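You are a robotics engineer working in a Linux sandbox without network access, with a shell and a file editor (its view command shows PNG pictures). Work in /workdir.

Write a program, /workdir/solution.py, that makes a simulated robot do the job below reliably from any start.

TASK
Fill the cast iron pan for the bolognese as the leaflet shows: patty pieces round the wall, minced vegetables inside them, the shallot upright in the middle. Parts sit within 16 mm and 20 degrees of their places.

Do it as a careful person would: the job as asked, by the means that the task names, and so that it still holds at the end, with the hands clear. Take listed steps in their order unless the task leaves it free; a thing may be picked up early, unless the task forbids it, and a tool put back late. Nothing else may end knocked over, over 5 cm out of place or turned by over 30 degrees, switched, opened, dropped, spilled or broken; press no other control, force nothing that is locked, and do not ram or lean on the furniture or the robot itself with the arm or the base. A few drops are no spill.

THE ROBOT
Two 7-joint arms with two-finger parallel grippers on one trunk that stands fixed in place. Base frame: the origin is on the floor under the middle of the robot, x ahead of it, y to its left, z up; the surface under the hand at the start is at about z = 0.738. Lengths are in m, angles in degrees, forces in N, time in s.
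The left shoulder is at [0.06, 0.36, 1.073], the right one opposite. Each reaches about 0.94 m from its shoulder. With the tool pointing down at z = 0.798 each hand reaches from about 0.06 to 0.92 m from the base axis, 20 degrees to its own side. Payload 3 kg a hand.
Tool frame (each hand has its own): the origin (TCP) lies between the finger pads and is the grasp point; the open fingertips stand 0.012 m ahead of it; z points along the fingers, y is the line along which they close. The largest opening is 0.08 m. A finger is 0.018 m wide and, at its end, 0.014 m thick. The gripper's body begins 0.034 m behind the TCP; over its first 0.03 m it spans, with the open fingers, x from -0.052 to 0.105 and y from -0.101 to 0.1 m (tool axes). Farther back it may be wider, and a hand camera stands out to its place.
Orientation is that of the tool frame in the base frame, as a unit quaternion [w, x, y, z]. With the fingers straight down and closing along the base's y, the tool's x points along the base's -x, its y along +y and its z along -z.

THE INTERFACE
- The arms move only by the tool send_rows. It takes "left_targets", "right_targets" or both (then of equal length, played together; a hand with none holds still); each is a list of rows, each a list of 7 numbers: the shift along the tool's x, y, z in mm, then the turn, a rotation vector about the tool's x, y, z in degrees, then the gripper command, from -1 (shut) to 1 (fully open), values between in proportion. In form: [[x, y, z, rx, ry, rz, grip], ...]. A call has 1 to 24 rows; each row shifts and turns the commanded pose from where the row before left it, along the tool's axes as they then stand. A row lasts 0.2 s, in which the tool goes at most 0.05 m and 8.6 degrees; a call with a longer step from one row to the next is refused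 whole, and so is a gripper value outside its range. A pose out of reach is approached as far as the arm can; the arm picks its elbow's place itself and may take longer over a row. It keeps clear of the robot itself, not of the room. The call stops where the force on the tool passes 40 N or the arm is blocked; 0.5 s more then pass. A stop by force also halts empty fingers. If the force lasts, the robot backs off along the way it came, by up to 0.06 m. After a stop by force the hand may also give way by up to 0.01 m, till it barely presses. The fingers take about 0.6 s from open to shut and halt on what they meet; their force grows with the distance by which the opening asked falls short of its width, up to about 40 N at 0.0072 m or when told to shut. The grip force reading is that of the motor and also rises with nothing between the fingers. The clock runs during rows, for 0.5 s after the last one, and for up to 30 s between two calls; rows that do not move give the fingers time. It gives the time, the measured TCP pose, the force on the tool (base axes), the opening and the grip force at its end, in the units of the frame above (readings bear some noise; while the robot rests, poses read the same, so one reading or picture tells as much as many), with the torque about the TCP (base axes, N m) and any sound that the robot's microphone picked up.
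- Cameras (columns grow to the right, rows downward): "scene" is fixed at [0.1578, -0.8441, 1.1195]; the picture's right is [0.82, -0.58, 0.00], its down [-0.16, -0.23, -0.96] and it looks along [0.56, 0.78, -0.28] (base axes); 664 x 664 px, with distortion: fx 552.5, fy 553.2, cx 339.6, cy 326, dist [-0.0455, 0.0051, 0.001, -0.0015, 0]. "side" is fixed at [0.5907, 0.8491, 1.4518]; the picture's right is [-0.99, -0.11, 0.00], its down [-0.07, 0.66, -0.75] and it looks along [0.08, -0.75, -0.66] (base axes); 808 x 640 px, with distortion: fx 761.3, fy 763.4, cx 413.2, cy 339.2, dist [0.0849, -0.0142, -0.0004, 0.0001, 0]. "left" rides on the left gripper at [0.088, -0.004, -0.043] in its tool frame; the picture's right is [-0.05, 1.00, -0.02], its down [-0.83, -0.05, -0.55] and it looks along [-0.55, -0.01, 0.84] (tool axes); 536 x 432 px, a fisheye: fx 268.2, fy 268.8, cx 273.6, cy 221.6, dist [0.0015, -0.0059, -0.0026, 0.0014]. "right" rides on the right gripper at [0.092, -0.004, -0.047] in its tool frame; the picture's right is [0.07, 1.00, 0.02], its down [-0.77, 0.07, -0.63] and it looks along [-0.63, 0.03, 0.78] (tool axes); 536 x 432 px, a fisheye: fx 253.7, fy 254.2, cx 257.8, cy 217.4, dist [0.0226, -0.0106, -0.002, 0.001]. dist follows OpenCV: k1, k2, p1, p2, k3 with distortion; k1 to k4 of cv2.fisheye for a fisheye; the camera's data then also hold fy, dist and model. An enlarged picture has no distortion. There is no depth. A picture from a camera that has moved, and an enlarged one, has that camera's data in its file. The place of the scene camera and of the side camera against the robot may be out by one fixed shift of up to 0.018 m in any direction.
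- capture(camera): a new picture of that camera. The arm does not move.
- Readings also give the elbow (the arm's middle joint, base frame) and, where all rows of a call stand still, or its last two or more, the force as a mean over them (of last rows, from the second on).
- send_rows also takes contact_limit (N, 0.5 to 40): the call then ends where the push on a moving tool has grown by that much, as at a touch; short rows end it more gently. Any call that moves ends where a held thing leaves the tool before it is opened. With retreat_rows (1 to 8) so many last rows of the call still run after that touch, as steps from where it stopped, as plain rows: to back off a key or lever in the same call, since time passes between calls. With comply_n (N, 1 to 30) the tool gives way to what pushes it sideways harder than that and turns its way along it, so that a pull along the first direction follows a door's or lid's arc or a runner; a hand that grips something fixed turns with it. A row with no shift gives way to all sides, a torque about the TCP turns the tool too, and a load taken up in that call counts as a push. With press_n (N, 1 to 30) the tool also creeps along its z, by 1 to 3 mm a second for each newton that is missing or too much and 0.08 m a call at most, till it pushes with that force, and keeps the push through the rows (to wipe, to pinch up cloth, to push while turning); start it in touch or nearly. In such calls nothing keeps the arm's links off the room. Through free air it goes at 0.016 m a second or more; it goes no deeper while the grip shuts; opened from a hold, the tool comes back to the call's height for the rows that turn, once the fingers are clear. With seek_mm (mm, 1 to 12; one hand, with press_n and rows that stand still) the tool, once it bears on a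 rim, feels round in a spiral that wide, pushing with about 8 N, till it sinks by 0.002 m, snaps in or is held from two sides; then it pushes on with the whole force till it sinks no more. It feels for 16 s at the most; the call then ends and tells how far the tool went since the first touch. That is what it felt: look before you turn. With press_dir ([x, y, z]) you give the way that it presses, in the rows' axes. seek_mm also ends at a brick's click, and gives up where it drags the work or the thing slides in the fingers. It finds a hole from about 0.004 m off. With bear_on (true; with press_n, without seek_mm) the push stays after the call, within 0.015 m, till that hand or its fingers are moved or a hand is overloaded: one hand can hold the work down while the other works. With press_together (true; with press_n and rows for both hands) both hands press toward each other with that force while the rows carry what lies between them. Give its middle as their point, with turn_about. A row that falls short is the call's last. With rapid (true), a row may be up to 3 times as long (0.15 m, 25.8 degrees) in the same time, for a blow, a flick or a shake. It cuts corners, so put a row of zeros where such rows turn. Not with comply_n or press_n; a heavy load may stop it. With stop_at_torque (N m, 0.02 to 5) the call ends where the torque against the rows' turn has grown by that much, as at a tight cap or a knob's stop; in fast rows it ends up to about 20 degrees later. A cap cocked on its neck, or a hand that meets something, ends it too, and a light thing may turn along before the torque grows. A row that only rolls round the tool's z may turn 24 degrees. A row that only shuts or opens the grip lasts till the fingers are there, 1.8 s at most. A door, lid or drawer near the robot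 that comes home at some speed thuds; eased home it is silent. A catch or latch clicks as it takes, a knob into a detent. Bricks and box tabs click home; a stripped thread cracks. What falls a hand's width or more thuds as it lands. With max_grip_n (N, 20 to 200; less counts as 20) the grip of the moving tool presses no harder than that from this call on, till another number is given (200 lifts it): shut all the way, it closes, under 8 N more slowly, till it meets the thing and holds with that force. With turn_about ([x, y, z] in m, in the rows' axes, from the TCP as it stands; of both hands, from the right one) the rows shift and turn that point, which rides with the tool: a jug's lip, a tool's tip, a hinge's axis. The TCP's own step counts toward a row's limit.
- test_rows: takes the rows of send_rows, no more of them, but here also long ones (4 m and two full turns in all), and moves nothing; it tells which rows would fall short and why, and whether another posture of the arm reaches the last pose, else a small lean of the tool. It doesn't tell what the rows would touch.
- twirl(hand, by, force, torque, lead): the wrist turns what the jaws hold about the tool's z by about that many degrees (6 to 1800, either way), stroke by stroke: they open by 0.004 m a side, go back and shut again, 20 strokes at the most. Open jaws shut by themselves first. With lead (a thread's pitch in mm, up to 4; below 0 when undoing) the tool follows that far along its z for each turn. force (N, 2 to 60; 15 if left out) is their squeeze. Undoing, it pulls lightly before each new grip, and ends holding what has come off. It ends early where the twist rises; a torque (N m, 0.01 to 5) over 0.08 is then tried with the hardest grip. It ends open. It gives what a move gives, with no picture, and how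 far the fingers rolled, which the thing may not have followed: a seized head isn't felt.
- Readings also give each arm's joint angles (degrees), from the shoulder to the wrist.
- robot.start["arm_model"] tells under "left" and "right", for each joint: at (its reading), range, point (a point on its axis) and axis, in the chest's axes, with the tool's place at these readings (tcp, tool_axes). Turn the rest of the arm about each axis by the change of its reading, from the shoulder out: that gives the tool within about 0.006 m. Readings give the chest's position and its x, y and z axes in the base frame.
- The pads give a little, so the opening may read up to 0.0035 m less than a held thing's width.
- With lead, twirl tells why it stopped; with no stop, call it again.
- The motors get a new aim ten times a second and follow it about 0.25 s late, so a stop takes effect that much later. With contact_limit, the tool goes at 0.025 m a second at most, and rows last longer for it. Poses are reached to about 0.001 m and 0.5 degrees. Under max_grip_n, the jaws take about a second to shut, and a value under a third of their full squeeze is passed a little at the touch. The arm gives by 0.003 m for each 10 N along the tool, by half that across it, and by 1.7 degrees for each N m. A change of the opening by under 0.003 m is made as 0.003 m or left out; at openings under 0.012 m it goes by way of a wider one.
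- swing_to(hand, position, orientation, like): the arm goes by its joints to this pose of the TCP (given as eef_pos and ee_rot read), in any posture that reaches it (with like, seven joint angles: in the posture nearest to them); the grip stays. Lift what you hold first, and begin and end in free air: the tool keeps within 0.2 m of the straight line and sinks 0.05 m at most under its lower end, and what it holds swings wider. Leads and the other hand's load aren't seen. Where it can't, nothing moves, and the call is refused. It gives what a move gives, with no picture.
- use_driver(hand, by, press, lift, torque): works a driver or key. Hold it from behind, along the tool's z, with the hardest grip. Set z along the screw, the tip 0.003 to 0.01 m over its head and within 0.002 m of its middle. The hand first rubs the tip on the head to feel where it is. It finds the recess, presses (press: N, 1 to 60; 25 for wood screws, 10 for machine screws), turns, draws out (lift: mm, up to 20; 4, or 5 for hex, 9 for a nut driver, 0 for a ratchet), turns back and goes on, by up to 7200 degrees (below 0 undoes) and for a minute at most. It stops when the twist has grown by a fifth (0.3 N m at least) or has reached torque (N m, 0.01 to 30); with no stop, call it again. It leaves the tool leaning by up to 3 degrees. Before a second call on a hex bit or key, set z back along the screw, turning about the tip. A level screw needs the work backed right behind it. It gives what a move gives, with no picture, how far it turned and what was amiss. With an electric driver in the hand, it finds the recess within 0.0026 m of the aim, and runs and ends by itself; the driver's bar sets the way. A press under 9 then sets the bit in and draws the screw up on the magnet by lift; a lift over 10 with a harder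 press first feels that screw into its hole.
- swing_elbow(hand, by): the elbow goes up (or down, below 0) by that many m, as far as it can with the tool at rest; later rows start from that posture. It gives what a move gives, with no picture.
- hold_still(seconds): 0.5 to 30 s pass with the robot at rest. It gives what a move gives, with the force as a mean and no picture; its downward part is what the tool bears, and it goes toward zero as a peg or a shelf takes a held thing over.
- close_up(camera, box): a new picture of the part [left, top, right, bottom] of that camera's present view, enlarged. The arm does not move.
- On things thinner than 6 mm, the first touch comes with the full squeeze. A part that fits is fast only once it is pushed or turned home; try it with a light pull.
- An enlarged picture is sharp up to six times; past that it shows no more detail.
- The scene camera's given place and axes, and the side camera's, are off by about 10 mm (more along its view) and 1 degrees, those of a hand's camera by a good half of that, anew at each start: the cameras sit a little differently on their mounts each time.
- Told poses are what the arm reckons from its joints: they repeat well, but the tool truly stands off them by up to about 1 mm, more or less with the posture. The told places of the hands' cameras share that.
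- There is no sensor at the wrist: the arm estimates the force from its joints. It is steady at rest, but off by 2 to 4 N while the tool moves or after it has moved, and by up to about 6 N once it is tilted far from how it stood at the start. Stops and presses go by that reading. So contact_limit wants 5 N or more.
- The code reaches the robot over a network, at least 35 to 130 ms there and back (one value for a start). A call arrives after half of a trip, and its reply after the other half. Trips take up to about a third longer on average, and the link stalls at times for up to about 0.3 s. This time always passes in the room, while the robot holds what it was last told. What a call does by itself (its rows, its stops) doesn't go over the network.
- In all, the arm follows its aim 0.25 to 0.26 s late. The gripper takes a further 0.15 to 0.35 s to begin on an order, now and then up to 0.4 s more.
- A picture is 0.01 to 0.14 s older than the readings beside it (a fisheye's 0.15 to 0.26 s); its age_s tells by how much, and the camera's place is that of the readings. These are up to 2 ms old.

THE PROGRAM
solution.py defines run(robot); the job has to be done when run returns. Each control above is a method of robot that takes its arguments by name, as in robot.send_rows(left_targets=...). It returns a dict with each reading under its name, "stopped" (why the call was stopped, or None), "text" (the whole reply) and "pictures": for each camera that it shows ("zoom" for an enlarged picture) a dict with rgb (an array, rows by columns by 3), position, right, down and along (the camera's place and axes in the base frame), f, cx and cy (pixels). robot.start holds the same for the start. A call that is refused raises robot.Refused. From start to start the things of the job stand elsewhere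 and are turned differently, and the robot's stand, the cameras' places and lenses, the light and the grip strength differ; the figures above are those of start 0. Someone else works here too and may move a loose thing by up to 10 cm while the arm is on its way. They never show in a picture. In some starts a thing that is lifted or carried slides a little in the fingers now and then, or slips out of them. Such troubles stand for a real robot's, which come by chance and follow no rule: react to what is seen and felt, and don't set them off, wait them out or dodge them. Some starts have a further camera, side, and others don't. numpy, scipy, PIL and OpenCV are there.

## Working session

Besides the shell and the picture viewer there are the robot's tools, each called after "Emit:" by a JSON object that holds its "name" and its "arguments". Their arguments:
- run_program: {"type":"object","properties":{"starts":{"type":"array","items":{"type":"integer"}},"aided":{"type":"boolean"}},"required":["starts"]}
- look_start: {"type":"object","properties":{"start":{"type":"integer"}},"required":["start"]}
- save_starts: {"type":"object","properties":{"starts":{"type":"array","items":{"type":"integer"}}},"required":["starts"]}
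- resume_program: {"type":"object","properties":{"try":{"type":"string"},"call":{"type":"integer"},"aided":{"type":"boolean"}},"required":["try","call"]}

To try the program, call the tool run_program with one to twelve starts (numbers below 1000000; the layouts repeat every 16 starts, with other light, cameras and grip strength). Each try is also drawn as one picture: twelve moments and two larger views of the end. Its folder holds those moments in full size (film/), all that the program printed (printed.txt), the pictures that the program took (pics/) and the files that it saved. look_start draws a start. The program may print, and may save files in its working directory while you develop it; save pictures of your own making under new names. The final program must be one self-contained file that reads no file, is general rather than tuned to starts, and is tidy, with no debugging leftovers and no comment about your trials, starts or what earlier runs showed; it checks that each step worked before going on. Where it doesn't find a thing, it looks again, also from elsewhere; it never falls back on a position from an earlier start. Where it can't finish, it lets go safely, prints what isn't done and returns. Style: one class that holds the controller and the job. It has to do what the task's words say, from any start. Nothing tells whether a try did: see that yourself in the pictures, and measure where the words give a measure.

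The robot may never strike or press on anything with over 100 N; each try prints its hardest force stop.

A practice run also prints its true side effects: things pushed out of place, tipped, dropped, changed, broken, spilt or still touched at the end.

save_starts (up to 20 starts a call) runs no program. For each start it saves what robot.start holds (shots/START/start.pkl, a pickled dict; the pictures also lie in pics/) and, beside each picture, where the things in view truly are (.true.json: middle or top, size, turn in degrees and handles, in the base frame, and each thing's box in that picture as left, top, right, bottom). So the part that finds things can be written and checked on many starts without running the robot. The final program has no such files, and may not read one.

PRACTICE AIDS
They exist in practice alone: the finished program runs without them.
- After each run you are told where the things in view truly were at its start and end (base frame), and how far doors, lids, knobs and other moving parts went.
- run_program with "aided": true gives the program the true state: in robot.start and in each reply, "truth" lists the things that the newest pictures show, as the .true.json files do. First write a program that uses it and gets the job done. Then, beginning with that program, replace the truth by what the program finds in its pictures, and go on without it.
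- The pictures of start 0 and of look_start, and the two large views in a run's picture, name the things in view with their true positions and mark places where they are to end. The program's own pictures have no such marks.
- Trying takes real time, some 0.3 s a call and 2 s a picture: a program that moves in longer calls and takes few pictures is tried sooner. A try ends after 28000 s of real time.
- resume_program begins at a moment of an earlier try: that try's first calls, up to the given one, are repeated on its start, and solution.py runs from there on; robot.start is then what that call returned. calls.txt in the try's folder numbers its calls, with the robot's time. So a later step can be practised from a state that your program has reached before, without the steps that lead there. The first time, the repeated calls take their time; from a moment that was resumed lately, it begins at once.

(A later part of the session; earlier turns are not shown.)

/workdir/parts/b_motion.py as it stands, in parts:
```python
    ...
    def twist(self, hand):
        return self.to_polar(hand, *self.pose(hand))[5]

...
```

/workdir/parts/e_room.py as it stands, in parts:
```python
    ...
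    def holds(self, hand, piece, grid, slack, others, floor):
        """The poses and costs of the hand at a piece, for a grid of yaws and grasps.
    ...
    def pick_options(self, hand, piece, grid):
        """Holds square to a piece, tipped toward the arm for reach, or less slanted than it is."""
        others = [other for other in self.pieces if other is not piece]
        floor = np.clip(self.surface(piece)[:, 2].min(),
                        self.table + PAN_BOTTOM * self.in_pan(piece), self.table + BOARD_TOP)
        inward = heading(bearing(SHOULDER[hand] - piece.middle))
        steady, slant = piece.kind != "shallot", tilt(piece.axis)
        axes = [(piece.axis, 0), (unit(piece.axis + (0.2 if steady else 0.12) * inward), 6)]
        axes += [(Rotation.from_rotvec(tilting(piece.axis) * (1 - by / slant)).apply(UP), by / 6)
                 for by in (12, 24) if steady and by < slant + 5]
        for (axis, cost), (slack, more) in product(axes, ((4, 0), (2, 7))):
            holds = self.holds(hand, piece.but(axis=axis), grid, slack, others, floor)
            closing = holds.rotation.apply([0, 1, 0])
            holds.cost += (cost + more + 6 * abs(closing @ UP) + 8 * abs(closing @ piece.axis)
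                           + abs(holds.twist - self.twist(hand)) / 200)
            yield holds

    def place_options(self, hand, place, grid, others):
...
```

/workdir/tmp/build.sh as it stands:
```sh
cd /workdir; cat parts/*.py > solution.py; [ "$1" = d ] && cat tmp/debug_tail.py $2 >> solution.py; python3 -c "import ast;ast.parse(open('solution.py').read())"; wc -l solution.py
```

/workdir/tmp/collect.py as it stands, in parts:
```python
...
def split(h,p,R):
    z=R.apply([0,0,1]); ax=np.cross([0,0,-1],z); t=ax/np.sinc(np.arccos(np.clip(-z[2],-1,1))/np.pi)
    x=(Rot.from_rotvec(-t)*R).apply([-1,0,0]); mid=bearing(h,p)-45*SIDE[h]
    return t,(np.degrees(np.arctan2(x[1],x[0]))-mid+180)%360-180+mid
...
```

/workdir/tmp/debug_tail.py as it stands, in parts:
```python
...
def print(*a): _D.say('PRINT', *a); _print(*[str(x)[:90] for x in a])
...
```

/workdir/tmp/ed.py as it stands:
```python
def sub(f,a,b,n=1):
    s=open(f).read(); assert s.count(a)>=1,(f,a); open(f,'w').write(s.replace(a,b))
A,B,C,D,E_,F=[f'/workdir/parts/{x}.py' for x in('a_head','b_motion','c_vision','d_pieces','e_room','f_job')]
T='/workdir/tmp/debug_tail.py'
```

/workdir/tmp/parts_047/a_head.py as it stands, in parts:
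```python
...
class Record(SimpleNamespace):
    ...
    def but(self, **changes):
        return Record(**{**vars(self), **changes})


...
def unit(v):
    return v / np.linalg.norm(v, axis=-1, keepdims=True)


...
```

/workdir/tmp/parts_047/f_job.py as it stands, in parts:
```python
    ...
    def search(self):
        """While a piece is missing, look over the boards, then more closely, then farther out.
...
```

```bash
cd /workdir; cat tmp/debug_tail.py | head -120; cat tmp/t_carry.py; ls runs | tail -30; grep -h -E "TAKE|PINCH|STOP|CARRY|SETBACK" runs/054_start13008/log.txt | tail -60
```

```text
import pickle, traceback, time as _time
np.set_printoptions(suppress=True, precision=3, linewidth=200)
class Debug(PanFiller):
    def __init__(s, robot):
        super().__init__(robot); s.n = 0; s.forces = []
    def say(s, *a):
        with open('log.txt', 'a') as f: _print(f"[{s.state['time']:.0f}]", *a, file=f)
    def dump(s, tag, **kw):
        def plain(x):
            if isinstance(x, Record): return {k: (v.astype(np.uint8) if k == 'rgb' else plain(v)) for k, v in vars(x).items()}
            if isinstance(x, (list, tuple)): return [plain(a) for a in x]
            return x
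        s.n += 1
        pickle.dump({k: plain(v) for k, v in dict(kw, pan=s.pan, leaflet=s.leaflet, table=s.table, white=s.white, pieces=s.pieces, state={k: v for k, v in s.state.items() if k != 'pictures'}).items()}, open(f'd{s.n:03d}_{tag}.pkl', 'wb'))
    def stereo(s, views, middle, half, step):
        s.dump('scan', views=views, middle=middle, half=half, step=step, hand=[h for h in SIDE if not s.parked[h]][0])
        return super().stereo(views, middle, half, step)
    def find_pan(s):
        super().find_pan(); s.say('PAN', s.pan.middle, round(s.pan.radius, 4), s.pan.angle, 'table', round(s.table, 4), 'leaf', s.leaflet.foot, round(s.leaflet.half, 3), tilt(s.leaflet.axes[2]).round(1), s.mount_error)
    def mend_posture(s, h):
        e = s.state[h + '_elbow']; p = s.pose(h)[0]; j = np.round(s.state[h + '_joint angles']); super().mend_posture(h)
        if e != s.state[h + '_elbow']: s.say('ELBOW', h, j, np.round(s.state[h + '_joint angles']), s.state['stopped'], (1000 * (s.pose(h)[0] - p)).round(1), s.state[h + '_finger_force'])
    def fit_pan(s, v):
        p = super().fit_pan(v); s.say('FITPAN', p.middle, round(p.radius, 4), p.angle); return p
    def settle(s, p, o):
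        p.raw = (round(1000 * (p.middle[2] - s.table - s.size(p.kind)[1]), 1), round(float(tilt(p.axis)))); super().settle(p, o)
    def find_pieces(s, scan, white):
        t = _time.process_time(); f = super().find_pieces(scan, white)
        s.say(f'LOOK d{s.n} {"N" if scan.step < 0.0007 else "F"} {_time.process_time() - t:.1f}s', ' '.join(f"{p.kind[:2]}({p.middle[0]:.3f},{p.middle[1]:.3f} z{p.raw[0]} t{p.raw[1]} D{p.doubt:.1f})" for p in f)); return f
    def send(s, hand, steps, **o):
        r = super().send(hand, steps, **o)
        if r: s.say('STOP', hand, r, s.state[hand + '_eef_pos'], s.state[hand + '_force'])
        for l in s.state['text'].split('\n'):
            if 'sound' in l.lower() or 'thud' in l.lower(): s.say('SOUND', l)
        return r
    def order(s, control, **a):
        super().order(control, **a)
        if s.state['stopped'] and not any(k.endswith('targets') for k in a): s.say('OTHERSTOP', a, s.state['stopped'], [(s.state[h + '_eef_pos'], s.state[h + '_elbow'], s.state[h + '_force']) for h in SIDE])
        if s.state['time'] > 4500: raise SystemError('watchdog')
    def take(s, m):
        s.say(f'TAKE {m.hand} {m.piece.kind} {m.piece.middle} t{tilt(m.piece.axis):.0f} -> {m.place.middle} cost {m.cost:.1f} slack {1000 * (m.opening - m.width):.0f} lean {tilt(-m.pick[1].apply(UP)):.0f}/{tilt(-m.put[1].apply(UP)):.0f} rise {1000 * (m.pick[0][2] - m.piece.middle[2]):.1f}/{1000 * (m.put[0][2] - m.place.middle[2]):.1f}'); super().take(m)
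    def squeeze(s, hand, n):
        f = super().squeeze(hand, n); s.forces.append(f"{1000 * s.opening(hand):.1f}:{f:.1f}" + ('' if n == 1 else 'm')); return f
    def pinch(s, hand, w):
        s.forces = []; r = super().pinch(hand, w); s.say(f'PINCH {1000 * w:.1f}', *s.forces, r); s.forces = []; return r
    def carry(s, m):
        try: super().carry(m)
        finally: s.say('CARRY', *s.forces)
    def creep(s, hand, p, r, *a):
        e0 = s.pose(hand)[0] - p; x = super().creep(hand, p, r, *a); s.say('CREEP', (1000 * e0).round(1), (1000 * (s.pose(hand)[0] - p)).round(1), np.degrees((s.pose(hand)[1] * r.inv()).magnitude()).round(1), s.state[hand + '_force']); return x
    def close_up(s, *a): s.last_view = super().close_up(*a); return s.last_view
    def capture(s, *a): s.last_view = super().capture(*a); return s.last_view
    def check_piece(s, hand, piece):
        try: super().check_piece(hand, piece)
        finally: s.dump('piece', view=s.last_view, piece=piece, hand=hand)
    def check_pan(s, hand, *a):
        try: super().check_pan(hand, *a)
        finally: s.dump('pan', view=s.last_view, hand=hand)


_print = print
def print(*a): _D.say('PRINT', *a); _print(*[str(x)[:90] for x in a])
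def run(robot):
    global _D
    _D = Debug(robot); _D.run()
    try: _D.look('right', _D.pan.middle, FAR); _D.park('right')
    except Setback: pass
import glob,re,sys,numpy as np
from collections import defaultdict
K=defaultdict(list)
for f in sorted(glob.glob('runs/0*_start*/log.txt')):
    n=int(f[5:8])
    if n<int(sys.argv[1]) or n in (26,27,28,29) or 31<=n<=41: continue
    for l in open(f):
        w=l.split()
        if len(w)<2: continue
        if w[1]=='TAKE': kind=w[3] if w[3] in('patty','shallot') else 'veg'
        if w[1]=='PINCH': m=[tuple(map(float,x.rstrip('m').split(':'))) for x in w[3:-1] if x.endswith('m')]
        if w[1]=='CARRY' and m and len(w)>2:
            c=[float(x.rstrip('m').split(':')[1]) for x in w[2:]]
            wt=[6 if x.endswith('m') else (0 if i+3<len(w) and w[i+3].endswith('m') else 1) for i,x in enumerate(w[2:])]
            K[kind].append((m[-1][1],np.average(c,weights=wt),len(m)))
for k,v in K.items():
    v=np.array(v); print(k,len(v),'rounds',np.bincount(v[:,2].astype(int)))
    for a,b in ((0,.85),(.85,1.15),(1.15,1.45),(1.45,1.9),(1.9,2.6),(2.6,9)):
        s=(v[:,0]>=a)&(v[:,0]<b)
        if s.any(): print('  pinch',a,b,'n',s.sum(),'carry pct',np.percentile(v[s,1],[0,2,10,50]).round(2),'lost',(v[s,1]<0.33).sum())
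045_start9010
045_start9015
046_start12000
046_start12001
046_start12002
046_start12003
046_start12004
046_start12005
046_start12006
046_start12007
046_start12008
046_start12009
046_start12010
046_start12011
047_start12012
047_start12013
047_start12014
047_start12015
048_start12012
049_start12012
050_start12012
051_start12012
052_start12012
053_start12012
054_start12012
054_start13008
054_start13011
054_start13012
054_start13015
054_start13017
[417] TAKE right patty [ 0.675 -0.286  0.76 ] t0 -> [ 0.608 -0.033  0.755] cost 5.1 slack 12 lean 30/30 rise 9.5/10.5
[440] PINCH 41.5 50.6:0.1 47.8:0.0 44.6:0.1 42.0:0.8 42.0:0.6m 41.5:2.0 41.5:1.4m True
[458] CARRY 41.5:1.7 41.5:1.8
[480] TAKE left patty [0.632 0.414 0.754] t22 -> [0.705 0.105 0.755] cost 7.6 slack 12 lean 9/30 rise 8.8/10.5
[497] PINCH 41.5 50.6:0.1 47.5:0.1 44.6:0.0 42.2:1.3 42.2:1.6m True
[514] CARRY 42.2:1.5 42.2:1.6
[530] TAKE left patty [0.733 0.291 0.76 ] t0 -> [0.806 0.034 0.755] cost 7.1 slack 12 lean 30/30 rise 9.5/10.5
[558] PINCH 41.5 50.9:0.1 48.0:0.1 45.1:0.1 42.0:0.1 42.0:0.1m 41.0:0.5 41.0:0.3m 40.8:2.1 41.0:2.2m True
[574] CARRY 41.0:2.6 41.0:2.0
[592] TAKE left patty [0.623 0.264 0.76 ] t0 -> [0.607 0.031 0.755] cost 6.7 slack 12 lean 6/6 rise 9.5/14.5
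[622] PINCH 41.5 50.9:0.0 48.0:0.1 45.1:0.1 42.0:0.1 42.0:0.1m 41.3:0.4 41.3:0.5m 41.0:1.3 41.0:1.4m True
[639] CARRY 41.0:1.5 41.0:1.3
[660] TAKE right patty [ 0.784 -0.474  0.75 ] t0 -> [ 0.77  -0.083  0.755] cost 5.9 slack 12 lean 0/0 rise 9.5/14.5
[690] PINCH 41.5 50.9:0.0 48.0:0.0 45.1:0.1 42.0:0.1 42.0:0.0m 41.3:0.7 41.3:1.0m 41.0:1.3 41.0:1.6m True
[706] CARRY 41.0:1.3 41.0:1.5
[724] TAKE right patty [ 0.552 -0.25   0.76 ] t0 -> [ 0.647 -0.085  0.755] cost 7.6 slack 12 lean 24/24 rise 9.5/14.5
[746] PINCH 41.5 50.9:0.1 48.0:0.1 45.1:0.1 42.2:0.5 42.2:0.5m 41.8:1.0 41.8:1.2m True
[772] CARRY 41.8:1.1 41.8:1.4m 41.8:1.0 41.8:1.2m
[790] TAKE right carrot [ 0.684 -0.231  0.759] t0 -> [ 0.708 -0.046  0.754] cost 2.0 slack 12 lean 0/0 rise 6.0/7.0
[806] TAKE right carrot [ 0.705 -0.306  0.759] t0 -> [ 0.708 -0.046  0.754] cost 2.3 slack 12 lean 0/0 rise 6.0/7.0
[829] PINCH 31.0 39.6:0.1 36.7:0.1 33.6:0.1 31.0:0.8 31.0:0.6m 30.5:1.6 30.5:1.2m True
[845] CARRY 30.5:1.3 30.5:1.3
[863] TAKE right onion [ 0.739 -0.362  0.759] t0 -> [0.747 0.025 0.754] cost 2.3 slack 12 lean 6/6 rise 6.0/7.0
[883] STOP right stopped in row 1 (right hand): the held thing left the tool; the commanded pose is now the measured one [0.7394, -0.3624, 0.7649] [-0.9, 0.5, 0.6]
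[891] STOP right stopped in row 1 (right hand): the held thing left the tool; the commanded pose is now the measured one [0.7394, -0.3624, 0.7649] [-0.9, 0.6, 0.8]
[896] PINCH 31.0 40.1:0.1 37.0:0.0 34.1:0.1 31.2:0.5 31.2:0.4m 30.7:0.4 30.7:0.7m 30.2:1.5 30.2:1.2m True
[918] CARRY 30.2:1.1 30.2:1.2m 30.2:1.5
[936] TAKE right onion [ 0.606 -0.418  0.759] t0 -> [ 0.667 -0.024  0.754] cost 2.3 slack 12 lean 6/6 rise 6.0/7.0
[959] PINCH 31.0 40.1:0.0 37.0:0.2 34.1:0.0 31.2:0.1 31.2:0.5m 30.7:1.3 30.7:1.0m True
[986] CARRY 30.7:0.9 30.7:0.8m 30.7:0.8 30.7:1.0m
[1009] TAKE left celery [0.914 0.314 0.759] t0 -> [0.666 0.023 0.754] cost 7.9 slack 12 lean 24/24 rise 9.5/10.5
[1035] STOP left stopped in row 1 (left hand): the held thing left the tool; the commanded pose is now the measured one [0.9147, 0.3145, 0.7681] [-0.5, -2.4, 0.6]
[1040] PINCH 31.0 40.1:0.1 37.0:0.0 34.1:0.2 31.2:0.6 31.2:0.6m 30.7:0.3 30.5:0.4m 30.0:1.0 30.0:1.0m True
[1057] CARRY 30.0:1.8 30.0:1.2
[1078] TAKE left celery [0.837 0.167 0.754] t26 -> [ 0.748 -0.022  0.754] cost 19.7 slack 12 lean 14/12 rise 9.5/10.5
[1098] PINCH 31.0 40.1:0.1 37.0:0.1 34.1:0.1 31.7:1.7 31.4:1.4m True
[1118] CARRY 31.0:0.1 31.0:0.1m 31.0:0.0 31.0:0.1m 31.0:0.0 31.0:0.0m
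[1138] TAKE left shallot [0.846 0.224 0.773] t0 -> [0.492 0.036 0.763] cost 21.6 slack 12 lean 12/12 rise 6.0/7.0
[1163] PINCH 34.0 42.7:0.0 39.8:0.2 36.7:0.1 35.0:2.5 35.0:2.7m True
[1187] CARRY 35.0:2.9 35.0:2.4
[1210] TAKE left celery [0.841 0.164 0.749] t0 -> [ 0.748 -0.022  0.754] cost 23.9 slack 12 lean 15/15 rise 12.5/13.5
[1246] PINCH 31.0 40.1:0.1 37.0:0.0 34.1:0.0 31.2:0.9 31.2:0.6m 30.7:1.3 30.7:1.1m True
[1269] CARRY 30.7:1.2 30.7:0.8 30.7:1.1m
[1298] TAKE left carrot [0.923 0.417 0.754] t28 -> [0.706 0.047 0.754] cost 22.8 slack 12 lean 27/33 rise 9.1/10.5
[1324] PINCH 31.0 40.6:0.2 37.4:0.1 34.6:0.1 31.7:1.0 31.7:0.7m 31.2:0.8 31.2:0.8m True
[1344] CARRY 30.7:0.0 30.7:0.1m 30.7:0.1 30.7:0.1m 30.7:0.2 30.7:0.1m
[1364] TAKE left carrot [0.924 0.418 0.754] t23 -> [0.706 0.047 0.754] cost 21.9 slack 12 lean 26/30 rise 9.3/10.5
[1392] PINCH 31.0 40.6:0.1 37.4:0.1 34.6:0.1 31.9:1.1 31.9:0.9m 31.4:0.9 31.4:1.5m True
[1411] CARRY 31.0:0.0 31.0:0.0m 31.0:0.0 31.0:0.1m 31.0:0.1 31.0:0.1m
[1431] TAKE left carrot [0.924 0.419 0.753] t25 -> [0.706 0.047 0.754] cost 22.0 slack 12 lean 27/30 rise 9.3/10.5
[1452] PINCH 31.0 39.8:0.1 36.7:0.1 33.8:0.2 31.2:1.1 31.2:1.4m True
[1471] CARRY 30.7:0.0 30.7:0.0m 30.7:0.0 30.7:0.1m 30.7:0.0 30.7:0.0m
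[1492] TAKE left carrot [0.921 0.422 0.753] t25 -> [0.706 0.047 0.754] cost 22.8 slack 12 lean 27/30 rise 9.2/10.5
[1508] STOP left stopped in row 1 (left hand): the held thing left the tool; the commanded pose is now the measured one [0.922, 0.4237, 0.7632] [-0.4, 1.0, 1.5]
[1513] PINCH 31.0 39.8:0.2 37.0:0.1 33.8:0.0 31.4:1.6 31.4:1.3m True
[1542] CARRY 31.2:0.0 31.2:0.4m 31.2:0.5 31.2:0.5m
[1558] TAKE left shallot [0.492 0.034 0.763] t0 -> [0.707 0.    0.768] cost 4.8 slack 12 lean 18/18 rise 9.5/10.5
[1572] STOP left stopped in row 1 (left hand): the held thing left the tool; the commanded pose is now the measured one [0.4923, 0.034, 0.7731] [0.7, -1.3, 0.3]
[1576] PINCH 34.0 43.0:0.2 40.1:0.0 37.0:0.0 35.0:2.6 35.0:2.7m True
[1592] CARRY 35.0:2.6 35.0:2.6
```

```bash
cd /workdir; cat > tmp/t_tilt.py <<'E'
import glob,re,sys
for f in sorted(glob.glob('runs/0*_start*/log.txt')):
    n=int(f[5:8])
    if n<int(sys.argv[1]): continue
    st=int(re.search(r'start(\d+)',f).group(1)); t=0
    for l in open(f):
        w=l.split()
        if len(w)<2: continue
        if w[1]=='TAKE': kind=w[3]; t=int(re.search(r' t(\d+) ',l).group(1)); lean=re.search(r'lean (\S+)',l).group(1); p=''
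        if w[1]=='PINCH': p=w[2]+' '+' '.join(x for x in w[3:] if x.endswith('m'))
        if w[1]=='CARRY' and t>8 and kind!='shallot':
            c=[x for x in w[2:]]
            print(kind[:3] if kind=='patty' else 'veg',n,st,'L',st%16,'t',t,lean,'|',p,'|',c[-1] if c else '')
E
python3 tmp/t_tilt.py 20 | sort -s -k1,1
```

```text
pat 20 256 L 0 t 21 9/30 | 40.5 40.7:2.5m | 40.7:2.7
pat 20 259 L 3 t 23 2/24 | 38.2 39.1:4.0m | 39.1:4.2
pat 20 268 L 12 t 22 28/6 | 40.1 40.6:3.3m | 40.6:3.5
pat 20 272 L 0 t 22 8/30 | 40.2 41.0:1.8m | 41.0:1.6
pat 20 275 L 3 t 21 4/24 | 38.2 39.0:3.0m | 39.0:2.6
pat 24 288 L 0 t 22 8/30 | 40.6 41.4:2.7m | 41.4:2.2
pat 24 291 L 3 t 20 20/0 | 38.1 38.6:2.9m | 38.6:2.3
pat 24 303 L 15 t 18 18/0 | 36.8 37.4:1.3m | 37.4:1.4
pat 26 306 L 2 t 88 29/36 | 39.7 40.5:1.4m | 40.5:1.4
pat 26 316 L 12 t 20 20/0 | 40.1 40.8:2.2m | 40.8:2.0
pat 26 319 L 15 t 18 24/6 | 36.8 37.4:1.6m | 37.4:2.0
pat 28 4000 L 0 t 22 14/36 | 40.2 41.3:2.5m | 41.3:3.1
pat 28 4003 L 3 t 24 8/30 | 37.8 39.3:3.7m | 39.3:3.9
pat 28 4012 L 12 t 22 28/6 | 40.0 40.9:3.5m | 40.9:2.9
pat 28 4016 L 0 t 22 8/24 | 40.2 41.1:2.0m | 41.1:2.0
pat 41 7027 L 3 t 22 22/0 | 38.1 38.6:3.3m | 38.6:3.9
pat 42 8003 L 3 t 22 4/24 | 38.0 38.8:3.1m | 38.8:3.2
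pat 42 8012 L 12 t 20 26/6 | 39.9 41.2:2.0m | 41.2:1.3
pat 42 8019 L 3 t 24 8/30 | 38.3 38.7:3.6m | 38.7:3.5
pat 54 12012 L 12 t 22 28/6 | 41.2 41.2:1.9m | 41.2:1.8
pat 54 13008 L 0 t 22 9/30 | 41.5 42.2:1.6m | 42.2:1.6
pat 54 13011 L 3 t 21 21/0 | 39.5 40.1:0.9m 39.6:1.7m | 39.6:1.6
veg 20 256 L 0 t 26 17/15 | 30.0 30.6:2.4m | 30.6:2.1
veg 20 256 L 0 t 29 28/36 | 30.0 30.6:1.4m | 30.2:1.1m
veg 20 259 L 3 t 32 3/18 | 28.3 28.6:1.8m | 28.6:1.7
veg 20 272 L 0 t 30 28/39 | 29.8 30.0:1.4m | 30.5:3.1
veg 20 275 L 3 t 30 6/24 | 28.3 28.2:0.8m 27.9:1.6m | 27.9:2.2
veg 24 288 L 0 t 25 21/9 | 30.0 30.2:1.7m | 29.9:0.1m
veg 24 291 L 3 t 27 5/30 | 28.2 28.3:0.9m 27.7:1.4m | 27.7:1.3
veg 24 295 L 7 t 27 9/6 | 26.3 26.9:2.0m | 26.9:1.9
veg 25 288 L 0 t 87 6/55 | 20.7 21.2:1.5m | 21.2:1.4m
veg 25 288 L 0 t 28 30/30 | 30.0 31.0:2.6m | 31.0:2.2
veg 25 288 L 0 t 90 12/54 | 30.0 30.2:0.5m 29.5:1.5m | 29.5:1.8
veg 26 309 L 5 t 89 29/48 | 27.4 28.3:1.3m | 28.3:1.4
veg 28 4000 L 0 t 26 20/18 | 29.7 30.4:2.6m | 30.4:2.5
veg 28 4000 L 0 t 27 28/36 | 29.7 30.7:3.0m | 30.7:2.6
veg 28 4003 L 3 t 30 7/36 | 28.0 28.3:1.4m | 28.3:1.2m
veg 28 4016 L 0 t 27 20/6 | 29.8 30.3:1.7m | 30.3:1.6
veg 28 4016 L 0 t 28 26/33 | 29.8 30.9:2.1m | 30.9:2.0
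veg 41 7027 L 3 t 29 5/30 | 28.2 28.3:1.1m 28.0:2.1m | 28.0:1.7
veg 42 8003 L 3 t 30 4/18 | 28.1 28.4:1.6m | 28.4:1.9
veg 42 8007 L 7 t 23 6/18 | 26.6 27.4:1.6m | 27.4:1.3
veg 42 8019 L 3 t 27 6/18 | 28.3 28.3:1.8m | 28.3:1.6m
veg 54 13008 L 0 t 26 14/12 | 31.0 31.4:1.4m | 31.0:0.0m
veg 54 13008 L 0 t 28 27/33 | 31.0 31.7:0.7m 31.2:0.8m | 30.7:0.1m
veg 54 13008 L 0 t 23 26/30 | 31.0 31.9:0.9m 31.4:1.5m | 31.0:0.1m
veg 54 13008 L 0 t 25 27/30 | 31.0 31.2:1.4m | 30.7:0.0m
veg 54 13008 L 0 t 25 27/30 | 31.0 31.4:1.3m | 31.2:0.5m
veg 54 13011 L 3 t 25 6/30 | 29.6 30.1:0.1m 29.2:0.3m 28.3:1.1m | 28.3:0.9m
veg 54 13015 L 7 t 27 9/18 | 27.6 27.7:0.0m 27.0:1.2m | 27.0:1.1m
veg 54 13015 L 7 t 18 6/0 | 27.6 28.1:0.1m 27.0:0.5m 26.6:1.6m | 26.6:1.3
```

```bash
cd /workdir/tmp; cp -r ../parts parts_054; python3 - <<'E'
from ed import *
sub(E_,'''        """Holds square to a piece, tipped toward the arm for reach, or less slanted than it is."""
''','''        """Holds square to a piece, tipped toward the arm for reach, or less slanted than it is.

        A leaning vegetable is pinched a little closer, since it gives way as it is lifted.
        """
''')
sub(E_,'''        axes = [(piece.axis, 0), (unit(''','''        give = 0.001 * (slant > 12 and piece.kind not in ("patty", "shallot"))
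        axes = [(piece.axis, 0), (unit(''')
sub(E_,'''                           + abs(holds.twist - self.twist(hand)) / 200)
            yield holds
''','''                           + abs(holds.twist - self.twist(hand)) / 200)
            yield holds.but(width=holds.width - give, opening=holds.opening - give)
''')
E
sh build.sh d
```

```text
1527 solution.py
```

Emit:
{"name": "run_program", "arguments": {"starts": [14000,14016,14032,14003,14019,14007,14001,14006,14012,14015]}}

```text
start 14000: the program ran to its end; ended at 1272 s after 797 calls; force stops 0; side effects: none; picture: runs/055_start14000/film.png
truly, at the start (base frame, m): cast iron pan middle [0.706, 0.001, 0.768], turned -88.0 degrees; patty piece middle [0.675, -0.286, 0.76], turned 136.0 degrees; patty piece middle [0.632, 0.412, 0.755], turned -105.0 degrees; patty piece middle [0.55, -0.252, 0.76], turned -131.0 degrees; patty piece middle [0.641, 0.331, 0.76], turned 45.0 degrees; patty piece middle [0.822, -0.355, 0.76], turned 150.0 degrees; patty piece middle [0.624, 0.263, 0.76], turned -9.0 degrees; patty piece middle [0.783, -0.475, 0.75], turned -161.0 degrees; patty piece middle [0.739, 0.45, 0.76], turned 69.0 degrees; patty piece middle [0.681, -0.412, 0.76], turned -92.0 degrees; patty piece middle [0.731, 0.291, 0.76], turned -134.0 degrees; minced carrot portion middle [0.684, -0.233, 0.759], turned -32.0 degrees; minced celery portion middle [0.915, 0.314, 0.759], turned -111.0 degrees; minced onion portion middle [0.607, -0.419, 0.759], turned -66.0 degrees; minced carrot portion middle [0.923, 0.416, 0.754], turned 1.0 degrees; minced celery portion middle [0.838, 0.167, 0.753], turned 89.0 degrees
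truly, at the end (base frame, m): cast iron pan middle [0.706, 0.001, 0.768], turned -88.0 degrees; patty piece middle [0.804, -0.03, 0.755], turned 175.0 degrees; patty piece middle [0.699, 0.108, 0.755], turned 165.0 degrees; patty piece middle [0.643, -0.092, 0.755], turned -108.0 degrees; patty piece middle [0.805, 0.035, 0.755], turned -5.0 degrees; patty piece middle [0.706, -0.104, 0.755], turned 141.0 degrees; patty piece middle [0.602, 0.028, 0.755], turned -58.0 degrees; patty piece middle [0.603, -0.035, 0.755], turned 151.0 degrees; patty piece middle [0.64, 0.084, 0.755], turned 70.0 degrees; patty piece middle [0.766, -0.087, 0.755], turned -73.0 degrees; patty piece middle [0.763, 0.085, 0.755], turned -154.0 degrees; minced carrot portion middle [0.705, -0.048, 0.754], turned -25.0 degrees; minced celery portion middle [0.663, 0.021, 0.754], turned 0.0 degrees; minced onion portion middle [0.744, 0.023, 0.754], turned -105.0 degrees; minced carrot portion middle [0.703, 0.044, 0.754], turned 75.0 degrees; minced celery portion middle [0.746, -0.024, 0.754], turned 9.0 degrees
The pan is filled.

start 14016: the program ran to its end; ended at 1320 s after 791 calls; force stops 0; side effects: none; picture: runs/055_start14016/film.png
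truly, at the start (base frame, m): cast iron pan middle [0.706, 0.001, 0.768], turned -88.0 degrees; patty piece middle [0.676, -0.286, 0.76], turned 136.0 degrees; patty piece middle [0.632, 0.413, 0.755], turned -105.0 degrees; patty piece middle [0.55, -0.251, 0.76], turned -131.0 degrees; patty piece middle [0.641, 0.331, 0.76], turned 45.0 degrees; patty piece middle [0.822, -0.355, 0.76], turned 151.0 degrees; patty piece middle [0.624, 0.263, 0.76], turned -9.0 degrees; patty piece middle [0.783, -0.475, 0.75], turned -161.0 degrees; patty piece middle [0.739, 0.45, 0.76], turned 69.0 degrees; patty piece middle [0.682, -0.412, 0.76], turned -92.0 degrees; patty piece middle [0.731, 0.291, 0.76], turned -134.0 degrees; minced carrot portion middle [0.684, -0.232, 0.759], turned -32.0 degrees; minced celery portion middle [0.915, 0.314, 0.759], turned -111.0 degrees; minced onion portion middle [0.607, -0.419, 0.759], turned -65.0 degrees; minced carrot portion middle [0.923, 0.416, 0.754], turned 1.0 degrees; minced celery portion middle [0.838, 0.167, 0.753], turned 89.0 degrees
truly, at the end (base frame, m): cast iron pan middle [0.706, 0.001, 0.768], turned -88.0 degrees; patty piece middle [0.804, -0.032, 0.755], turned 176.0 degrees; patty piece middle [0.606, 0.03, 0.755], turned -116.0 degrees; patty piece middle [0.644, -0.088, 0.755], turned -121.0 degrees; patty piece middle [0.765, 0.084, 0.755], turned -5.0 degrees; patty piece middle [0.708, -0.104, 0.755], turned 140.0 degrees; patty piece middle [0.705, 0.102, 0.755], turned -19.0 degrees; patty piece middle [0.767, -0.086, 0.755], turned -132.0 degrees; patty piece middle [0.645, 0.081, 0.755], turned 41.0 degrees; patty piece middle [0.608, -0.034, 0.755], turned -62.0 degrees; patty piece middle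 [0.803, 0.031, 0.755], turned -176.0 degrees; minced carrot portion middle [0.707, -0.048, 0.754], turned -23.0 degrees; minced celery portion middle [0.665, 0.021, 0.754], turned -1.0 degrees; minced onion portion middle [0.668, -0.025, 0.754], turned -36.0 degrees; minced carrot portion middle [0.707, 0.045, 0.754], turned 89.0 degrees; minced celery portion middle [0.746, -0.023, 0.754], turned 45.0 degrees
The pan is filled.

start 14032: the program ran to its end; ended at 1403 s after 879 calls; force stops 0; side effects: none; picture: runs/055_start14032/film.png
truly, at the start (base frame, m): cast iron pan middle [0.706, 0.001, 0.768], turned -88.0 degrees; patty piece middle [0.676, -0.286, 0.76], turned 136.0 degrees; patty piece middle [0.632, 0.413, 0.755], turned -105.0 degrees; patty piece middle [0.55, -0.251, 0.76], turned -131.0 degrees; patty piece middle [0.641, 0.331, 0.76], turned 45.0 degrees; patty piece middle [0.822, -0.355, 0.76], turned 151.0 degrees; patty piece middle [0.624, 0.263, 0.76], turned -9.0 degrees; patty piece middle [0.783, -0.475, 0.75], turned -161.0 degrees; patty piece middle [0.739, 0.45, 0.76], turned 69.0 degrees; patty piece middle [0.682, -0.412, 0.76], turned -92.0 degrees; patty piece middle [0.731, 0.291, 0.76], turned -134.0 degrees; minced carrot portion middle [0.684, -0.232, 0.759], turned -32.0 degrees; minced celery portion middle [0.915, 0.314, 0.759], turned -111.0 degrees; minced onion portion middle [0.607, -0.419, 0.759], turned -65.0 degrees; minced carrot portion middle [0.923, 0.416, 0.754], turned 1.0 degrees; minced celery portion middle [0.838, 0.167, 0.753], turned 89.0 degrees
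truly, at the end (base frame, m): cast iron pan middle [0.706, 0.001, 0.768], turned -88.0 degrees; patty piece middle [0.807, -0.028, 0.755], turned 176.0 degrees; patty piece middle [0.807, 0.038, 0.755], turned 95.0 degrees; patty piece middle [0.646, -0.091, 0.755], turned -111.0 degrees; patty piece middle [0.642, 0.084, 0.755], turned 55.0 degrees; patty piece middle [0.709, -0.105, 0.755], turned 140.0 degrees; patty piece middle [0.606, 0.031, 0.755], turned -58.0 degrees; patty piece middle [0.605, -0.035, 0.755], turned 149.0 degrees; patty piece middle [0.764, 0.093, 0.755], turned 39.0 degrees; patty piece middle [0.77, -0.085, 0.755], turned -73.0 degrees; patty piece middle [0.703, 0.108, 0.755], turned -144.0 degrees; minced carrot portion middle [0.707, -0.047, 0.754], turned -37.0 degrees; minced celery portion middle [0.664, 0.022, 0.754], turned 9.0 degrees; minced onion portion middle [0.745, 0.024, 0.754], turned -105.0 degrees; minced carrot portion middle [0.704, 0.051, 0.754], turned 75.0 degrees; minced celery portion middle [0.748, -0.022, 0.754], turned 15.0 degrees
Trying again: the carrot is no longer where it was seen
The pan is filled.

start 14003: the program ran to its end; ended at 1388 s after 866 calls; force stops 0; side effects: none; picture: runs/055_start14003/film.png
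truly, at the start (base frame, m): cast iron pan middle [0.739, -0.146, 0.761], turned -72.0 degrees; patty piece middle [0.632, -0.492, 0.754], turned 66.0 degrees; patty piece middle [0.524, 0.265, 0.754], turned 94.0 degrees; patty piece middle [0.711, -0.587, 0.754], turned -117.0 degrees; patty piece middle [0.556, 0.127, 0.754], turned 108.0 degrees; patty piece middle [0.905, -0.491, 0.754], turned 128.0 degrees; patty piece middle [0.55, 0.022, 0.749], turned -157.0 degrees; patty piece middle [0.718, -0.501, 0.754], turned -160.0 degrees; patty piece middle [0.668, 0.27, 0.754], turned -86.0 degrees; patty piece middle [0.637, -0.446, 0.754], turned -112.0 degrees; patty piece middle [0.664, 0.089, 0.754], turned -55.0 degrees; minced carrot portion middle [0.786, 0.214, 0.753], turned 33.0 degrees; minced celery portion middle [0.844, -0.461, 0.753], turned 28.0 degrees; minced onion portion middle [0.738, -0.35, 0.748], turned -93.0 degrees; minced carrot portion middle [0.718, 0.271, 0.753], turned -180.0 degrees; minced celery portion middle [0.793, -0.539, 0.753], turned 21.0 degrees
truly, at the end (base frame, m): cast iron pan middle [0.739, -0.146, 0.761], turned -72.0 degrees; patty piece middle [0.771, -0.24, 0.749], turned 86.0 degrees; patty piece middle [0.821, -0.205, 0.749], turned 55.0 degrees; patty piece middle [0.77, -0.055, 0.749], turned -77.0 degrees; patty piece middle [0.641, -0.147, 0.749], turned -25.0 degrees; patty piece middle [0.822, -0.085, 0.749], turned 176.0 degrees; patty piece middle [0.711, -0.239, 0.749], turned 165.0 degrees; patty piece middle [0.66, -0.205, 0.749], turned -141.0 degrees; patty piece middle [0.659, -0.088, 0.749], turned -116.0 degrees; patty piece middle [0.84, -0.145, 0.749], turned -13.0 degrees; patty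 piece middle [0.708, -0.053, 0.749], turned -55.0 degrees; minced carrot portion middle [0.728, -0.104, 0.748], turned 3.0 degrees; minced celery portion middle [0.783, -0.155, 0.748], turned 49.0 degrees; minced onion portion middle [0.709, -0.18, 0.748], turned 37.0 degrees; minced carrot portion middle [0.75, -0.189, 0.748], turned 141.0 degrees; minced celery portion middle [0.697, -0.137, 0.748], turned 60.0 degrees
Trying again: the patty is no longer where it was seen
The pan is filled.

start 14019: the program ran to its end; ended at 1381 s after 864 calls; force stops 0; side effects: none; picture: runs/055_start14019/film.png
truly, at the start (base frame, m): cast iron pan middle [0.739, -0.146, 0.761], turned -72.0 degrees; patty piece middle [0.632, -0.492, 0.754], turned 66.0 degrees; patty piece middle [0.524, 0.265, 0.754], turned 94.0 degrees; patty piece middle [0.711, -0.587, 0.754], turned -117.0 degrees; patty piece middle [0.556, 0.127, 0.754], turned 108.0 degrees; patty piece middle [0.905, -0.491, 0.754], turned 128.0 degrees; patty piece middle [0.55, 0.022, 0.749], turned -157.0 degrees; patty piece middle [0.718, -0.501, 0.754], turned -160.0 degrees; patty piece middle [0.668, 0.27, 0.754], turned -86.0 degrees; patty piece middle [0.637, -0.446, 0.754], turned -113.0 degrees; patty piece middle [0.664, 0.089, 0.754], turned -55.0 degrees; minced carrot portion middle [0.786, 0.214, 0.753], turned 33.0 degrees; minced celery portion middle [0.844, -0.461, 0.753], turned 28.0 degrees; minced onion portion middle [0.738, -0.35, 0.748], turned -93.0 degrees; minced carrot portion middle [0.718, 0.271, 0.753], turned -180.0 degrees; minced celery portion middle [0.793, -0.539, 0.753], turned 21.0 degrees
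truly, at the end (base frame, m): cast iron pan middle [0.739, -0.146, 0.761], turned -72.0 degrees; patty piece middle [0.839, -0.145, 0.749], turned 165.0 degrees; patty piece middle [0.822, -0.205, 0.749], turned 54.0 degrees; patty piece middle [0.663, -0.206, 0.749], turned -76.0 degrees; patty piece middle [0.712, -0.241, 0.749], turned 78.0 degrees; patty piece middle [0.819, -0.088, 0.749], turned 176.0 degrees; patty piece middle [0.641, -0.15, 0.749], turned -96.0 degrees; patty piece middle [0.769, -0.051, 0.749], turned -148.0 degrees; patty piece middle [0.659, -0.089, 0.749], turned -115.0 degrees; patty piece middle [0.773, -0.242, 0.749], turned -83.0 degrees; patty piece middle [0.71, -0.052, 0.749], turned -54.0 degrees; minced carrot portion middle [0.727, -0.105, 0.748], turned 3.0 degrees; minced celery portion middle [0.784, -0.155, 0.748], turned 48.0 degrees; minced onion portion middle [0.713, -0.18, 0.748], turned 19.0 degrees; minced carrot portion middle [0.753, -0.188, 0.748], turned 151.0 degrees; minced celery portion middle [0.697, -0.137, 0.748], turned 61.0 degrees
Trying again: the patty is no longer where it was seen
The pan is filled.

start 14007: the program ran to its end; ended at 1245 s after 805 calls; force stops 0; side effects: none; picture: runs/055_start14007/film.png
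truly, at the start (base frame, m): cast iron pan middle [0.632, -0.037, 0.772], turned -92.0 degrees; patty piece middle [0.442, -0.429, 0.765], turned 124.0 degrees; patty piece middle [0.547, 0.417, 0.765], turned -58.0 degrees; patty piece middle [0.701, -0.404, 0.765], turned -176.0 degrees; patty piece middle [0.636, 0.398, 0.765], turned -89.0 degrees; patty piece middle [0.552, -0.289, 0.765], turned 161.0 degrees; patty piece middle [0.625, 0.355, 0.765], turned 6.0 degrees; patty piece middle [0.666, -0.326, 0.765], turned 76.0 degrees; patty piece middle [0.605, 0.206, 0.765], turned -134.0 degrees; patty piece middle [0.539, -0.227, 0.765], turned -17.0 degrees; patty piece middle [0.523, 0.306, 0.765], turned -65.0 degrees; minced carrot portion middle [0.789, -0.328, 0.764], turned 99.0 degrees; minced celery portion middle [0.577, -0.363, 0.764], turned 177.0 degrees; minced onion portion middle [0.569, -0.448, 0.764], turned 5.0 degrees; minced carrot portion middle [0.735, 0.436, 0.755], turned -17.0 degrees; minced celery portion middle [0.826, 0.363, 0.764], turned -141.0 degrees
truly, at the end (base frame, m): cast iron pan middle [0.632, -0.037, 0.772], turned -92.0 degrees; patty piece middle [0.577, -0.111, 0.761], turned 155.0 degrees; patty piece middle [0.637, 0.054, 0.761], turned -158.0 degrees; patty piece middle [0.542, -0.065, 0.761], turned -136.0 degrees; patty piece middle [0.689, 0.034, 0.761], turned -109.0 degrees; patty piece middle [0.718, -0.07, 0.761], turned -98.0 degrees; patty piece middle [0.58, 0.039, 0.761], turned -23.0 degrees; patty piece middle [0.685, -0.115, 0.761], turned 95.0 degrees; patty piece middle [0.723, -0.013, 0.761], turned 125.0 degrees; patty piece middle [0.63, -0.132, 0.761], turned 4.0 degrees; patty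 piece middle [0.545, -0.005, 0.761], turned -95.0 degrees; minced carrot portion middle [0.63, -0.08, 0.76], turned 100.0 degrees; minced celery portion middle [0.667, -0.061, 0.76], turned -113.0 degrees; minced onion portion middle [0.598, -0.059, 0.76], turned 45.0 degrees; minced carrot portion middle [0.634, 0.006, 0.76], turned 3.0 degrees; minced celery portion middle [0.599, -0.016, 0.76], turned 179.0 degrees
The pan is filled.

start 14001: the program ran to its end; ended at 1447 s after 882 calls; force stops 0; side effects: none; picture: runs/055_start14001/film.png
truly, at the start (base frame, m): cast iron pan middle [0.658, -0.194, 0.777], turned -94.0 degrees; patty piece middle [0.525, -0.611, 0.768], turned 64.0 degrees; patty piece middle [0.565, 0.025, 0.768], turned -136.0 degrees; patty piece middle [0.64, -0.555, 0.768], turned 100.0 degrees; patty piece middle [0.527, 0.109, 0.768], turned -143.0 degrees; patty piece middle [0.672, -0.646, 0.768], turned 25.0 degrees; patty piece middle [0.648, 0.088, 0.768], turned -171.0 degrees; patty piece middle [0.777, -0.621, 0.768], turned 51.0 degrees; patty piece middle [0.642, 0.161, 0.768], turned -108.0 degrees; patty piece middle [0.639, -0.444, 0.768], turned -126.0 degrees; patty piece middle [0.628, 0.239, 0.768], turned 72.0 degrees; minced carrot portion middle [0.821, -0.487, 0.767], turned -32.0 degrees; minced celery portion middle [0.727, 0.067, 0.767], turned 15.0 degrees; minced onion portion middle [0.808, -0.546, 0.767], turned -22.0 degrees; minced carrot portion middle [0.746, -0.542, 0.767], turned 46.0 degrees; minced celery portion middle [0.861, 0.128, 0.757], turned -175.0 degrees
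truly, at the end (base frame, m): cast iron pan middle [0.658, -0.194, 0.777], turned -94.0 degrees; patty piece middle [0.713, -0.282, 0.763], turned 154.0 degrees; patty piece middle [0.663, -0.089, 0.763], turned -136.0 degrees; patty piece middle [0.761, -0.168, 0.763], turned 131.0 degrees; patty piece middle [0.559, -0.154, 0.763], turned -163.0 degrees; patty piece middle [0.725, -0.112, 0.763], turned 55.0 degrees; patty piece middle [0.589, -0.274, 0.763], turned 129.0 degrees; patty piece middle [0.65, -0.297, 0.763], turned 61.0 degrees; patty piece middle [0.6, -0.102, 0.763], turned -128.0 degrees; patty piece middle [0.758, -0.235, 0.763], turned -25.0 degrees; patty piece middle [0.555, -0.219, 0.763], turned 32.0 degrees; minced carrot portion middle [0.659, -0.146, 0.762], turned -2.0 degrees; minced celery portion middle [0.696, -0.221, 0.762], turned -35.0 degrees; minced onion portion middle [0.701, -0.172, 0.762], turned 7.0 degrees; minced carrot portion middle [0.654, -0.24, 0.762], turned 66.0 degrees; minced celery portion middle [0.934, 0.095, 0.757], turned -173.0 degrees
Trying again: the celery is no longer where it was seen
Trying again: no piece can be brought to an open place
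Trying again: no piece can be brought to an open place
Trying again: no piece can be brought to an open place
Trying again: no piece can be brought to an open place
Trying again: no piece can be brought to an open place
Trying again: no piece can be brought to an open place
Trying again: no piece can be brought to an open place
Trying again: no piece can be brought to an open place
Trying again: no piece can be brought to an open place
Trying again: no piece can be brought to an open place
Trying again: no piece can be brought to an open place
Trying again: no piece can be brought to an open place
Not done: the pan still lacks 1 celery, 1 shallot

start 14006: the program ran to its end; ended at 1368 s after 864 calls; force stops 0; side effects: none; picture: runs/055_start14006/film.png
truly, at the start (base frame, m): cast iron pan middle [0.687, -0.111, 0.772], turned -77.0 degrees; patty piece middle [0.599, -0.327, 0.763], turned 64.0 degrees; patty piece middle [0.698, 0.135, 0.763], turned 95.0 degrees; patty piece middle [0.65, -0.365, 0.763], turned -151.0 degrees; patty piece middle [0.654, 0.278, 0.763], turned 42.0 degrees; patty piece middle [0.638, -0.424, 0.763], turned 40.0 degrees; patty piece middle [0.597, 0.179, 0.763], turned 131.0 degrees; patty piece middle [0.79, -0.557, 0.763], turned 83.0 degrees; patty piece middle [0.739, 0.306, 0.763], turned 163.0 degrees; patty piece middle [0.696, -0.424, 0.763], turned -84.0 degrees; patty piece middle [0.765, 0.163, 0.763], turned 80.0 degrees; minced carrot portion middle [0.813, -0.469, 0.762], turned -166.0 degrees; minced celery portion middle [0.672, -0.543, 0.762], turned -46.0 degrees; minced onion portion middle [0.628, -0.545, 0.762], turned 56.0 degrees; minced carrot portion middle [0.924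, 0.185, 0.752], turned -17.0 degrees; minced celery portion middle [0.816, 0.325, 0.762], turned 54.0 degrees
truly, at the end (base frame, m): cast iron pan middle [0.687, -0.111, 0.772], turned -77.0 degrees; patty piece middle [0.646, -0.209, 0.759], turned 84.0 degrees; patty piece middle [0.582, -0.101, 0.759], turned 65.0 degrees; patty piece middle [0.594, -0.167, 0.759], turned -71.0 degrees; patty piece middle [0.607, -0.044, 0.759], turned 12.0 degrees; patty piece middle [0.707, -0.212, 0.759], turned 90.0 degrees; patty piece middle [0.664, -0.007, 0.759], turned 121.0 degrees; patty piece middle [0.76, -0.177, 0.759], turned 114.0 degrees; patty piece middle [0.727, -0.014, 0.759], turned 142.0 degrees; patty piece middle [0.789, -0.123, 0.759], turned -54.0 degrees; patty piece middle [0.777, -0.057, 0.759], turned 61.0 degrees; minced carrot portion middle [0.694, -0.157, 0.758], turned -136.0 degrees; minced celery portion middle [0.73, -0.125, 0.758], turned -26.0 degrees; minced onion portion middle [0.65, -0.143, 0.758], turned 95.0 degrees; minced carrot portion middle [0.675, -0.066, 0.758], turned -17.0 degrees; minced celery portion middle [0.64, -0.099, 0.758], turned 14.0 degrees
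Trying again: the patty is no longer where it was seen
The pan is filled.

start 14012: the program ran to its end; ended at 1871 s after 1271 calls; force stops 0; side effects: none; picture: runs/055_start14012/film.png
truly, at the start (base frame, m): cast iron pan middle [0.691, -0.165, 0.777], turned -86.0 degrees; patty piece middle [0.553, -0.395, 0.763], turned 98.0 degrees; patty piece middle [0.615, 0.248, 0.768], turned 82.0 degrees; patty piece middle [0.577, -0.517, 0.768], turned -65.0 degrees; patty piece middle [0.636, 0.056, 0.768], turned -42.0 degrees; patty piece middle [0.713, -0.544, 0.768], turned 122.0 degrees; patty piece middle [0.553, 0.08, 0.768], turned -108.0 degrees; patty piece middle [0.733, -0.381, 0.768], turned 83.0 degrees; patty piece middle [0.677, 0.208, 0.768], turned -29.0 degrees; patty piece middle [0.864, -0.452, 0.768], turned -165.0 degrees; patty piece middle [0.571, 0.156, 0.768], turned 40.0 degrees; minced carrot portion middle [0.843, 0.172, 0.766], turned 178.0 degrees; minced celery portion middle [0.782, 0.064, 0.766], turned 167.0 degrees; minced onion portion middle [0.768, -0.539, 0.766], turned 0.0 degrees; minced carrot portion middle [0.818, -0.474, 0.766], turned 17.0 degrees; minced celery portion middle [0.761, -0.605, 0.766], turned 176.0 degrees
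truly, at the end (base frame, m): cast iron pan middle [0.691, -0.165, 0.777], turned -86.0 degrees; patty piece middle [0.636, -0.251, 0.764], turned 58.0 degrees; patty piece middle [0.597, -0.202, 0.764], turned 72.0 degrees; patty piece middle [0.744, -0.078, 0.764], turned -95.0 degrees; patty piece middle [0.683, -0.059, 0.764], turned -41.0 degrees; patty piece middle [0.758, -0.244, 0.764], turned -167.0 degrees; patty piece middle [0.787, -0.125, 0.764], turned -138.0 degrees; patty piece middle [0.698, -0.269, 0.764], turned 93.0 degrees; patty piece middle [0.626, -0.085, 0.764], turned -59.0 degrees; patty piece middle [0.792, -0.188, 0.764], turned -165.0 degrees; patty piece middle [0.592, -0.143, 0.764], turned 21.0 degrees; minced carrot portion middle [0.687, -0.119, 0.763], turned -83.0 degrees; minced celery portion middle [0.65, -0.144, 0.763], turned 137.0 degrees; minced onion portion middle [0.652, -0.19, 0.763], turned 30.0 degrees; minced carrot portion middle [0.695, -0.211, 0.763], turned 46.0 degrees; minced celery portion middle [0.733, -0.185, 0.763], turned -144.0 degrees
Trying again: the pan's rim is not found
Trying again: the pan's rim is not found
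The pan is filled.

start 14015: the program ran to its end; ended at 1339 s after 882 calls; force stops 0; side effects: none; picture: runs/055_start14015/film.png
truly, at the start (base frame, m): cast iron pan middle [0.697, 0.0, 0.758], turned -92.0 degrees; patty piece middle [0.8, -0.322, 0.751], turned 132.0 degrees; patty piece middle [0.632, 0.376, 0.751], turned 16.0 degrees; patty piece middle [0.889, -0.359, 0.751], turned -69.0 degrees; patty piece middle [0.69, 0.311, 0.751], turned -149.0 degrees; patty piece middle [0.633, -0.421, 0.751], turned 60.0 degrees; patty piece middle [0.547, 0.207, 0.746], turned 122.0 degrees; patty piece middle [0.822, -0.205, 0.751], turned 10.0 degrees; patty piece middle [0.59, 0.313, 0.751], turned 53.0 degrees; patty piece middle [0.668, -0.381, 0.751], turned 52.0 degrees; patty piece middle [0.608, 0.238, 0.751], turned -170.0 degrees; minced carrot portion middle [0.786, 0.347, 0.751], turned -170.0 degrees; minced celery portion middle [0.732, -0.301, 0.751], turned -10.0 degrees; minced onion portion middle [0.88, -0.268, 0.751], turned 42.0 degrees; minced carrot portion middle [0.736, 0.486, 0.74], turned -155.0 degrees; minced celery portion middle [0.807, 0.388, 0.751], turned -69.0 degrees
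truly, at the end (base frame, m): cast iron pan middle [0.697, 0.0, 0.758], turned -92.0 degrees; patty piece middle [0.604, -0.026, 0.746], turned 162.0 degrees; patty piece middle [0.789, 0.025, 0.746], turned -84.0 degrees; patty piece middle [0.692, -0.097, 0.746], turned -150.0 degrees; patty piece middle [0.757, 0.075, 0.746], turned -170.0 degrees; patty piece middle [0.751, -0.08, 0.746], turned 120.0 degrees; patty piece middle [0.701, 0.096, 0.746], turned 119.0 degrees; patty piece middle [0.788, -0.034, 0.746], turned 30.0 degrees; patty piece middle [0.645, 0.079, 0.746], turned 4.0 degrees; patty piece middle [0.637, -0.075, 0.746], turned 73.0 degrees; patty piece middle [0.606, 0.033, 0.746], turned 170.0 degrees; minced carrot portion middle [0.695, -0.043, 0.745], turned 160.0 degrees; minced celery portion middle [0.733, -0.023, 0.745], turned 11.0 degrees; minced onion portion middle [0.658, -0.02, 0.745], turned 162.0 degrees; minced carrot portion middle [0.698, 0.041, 0.745], turned 155.0 degrees; minced celery portion middle [0.66, 0.022, 0.745], turned -109.0 degrees
The pan is filled.
```

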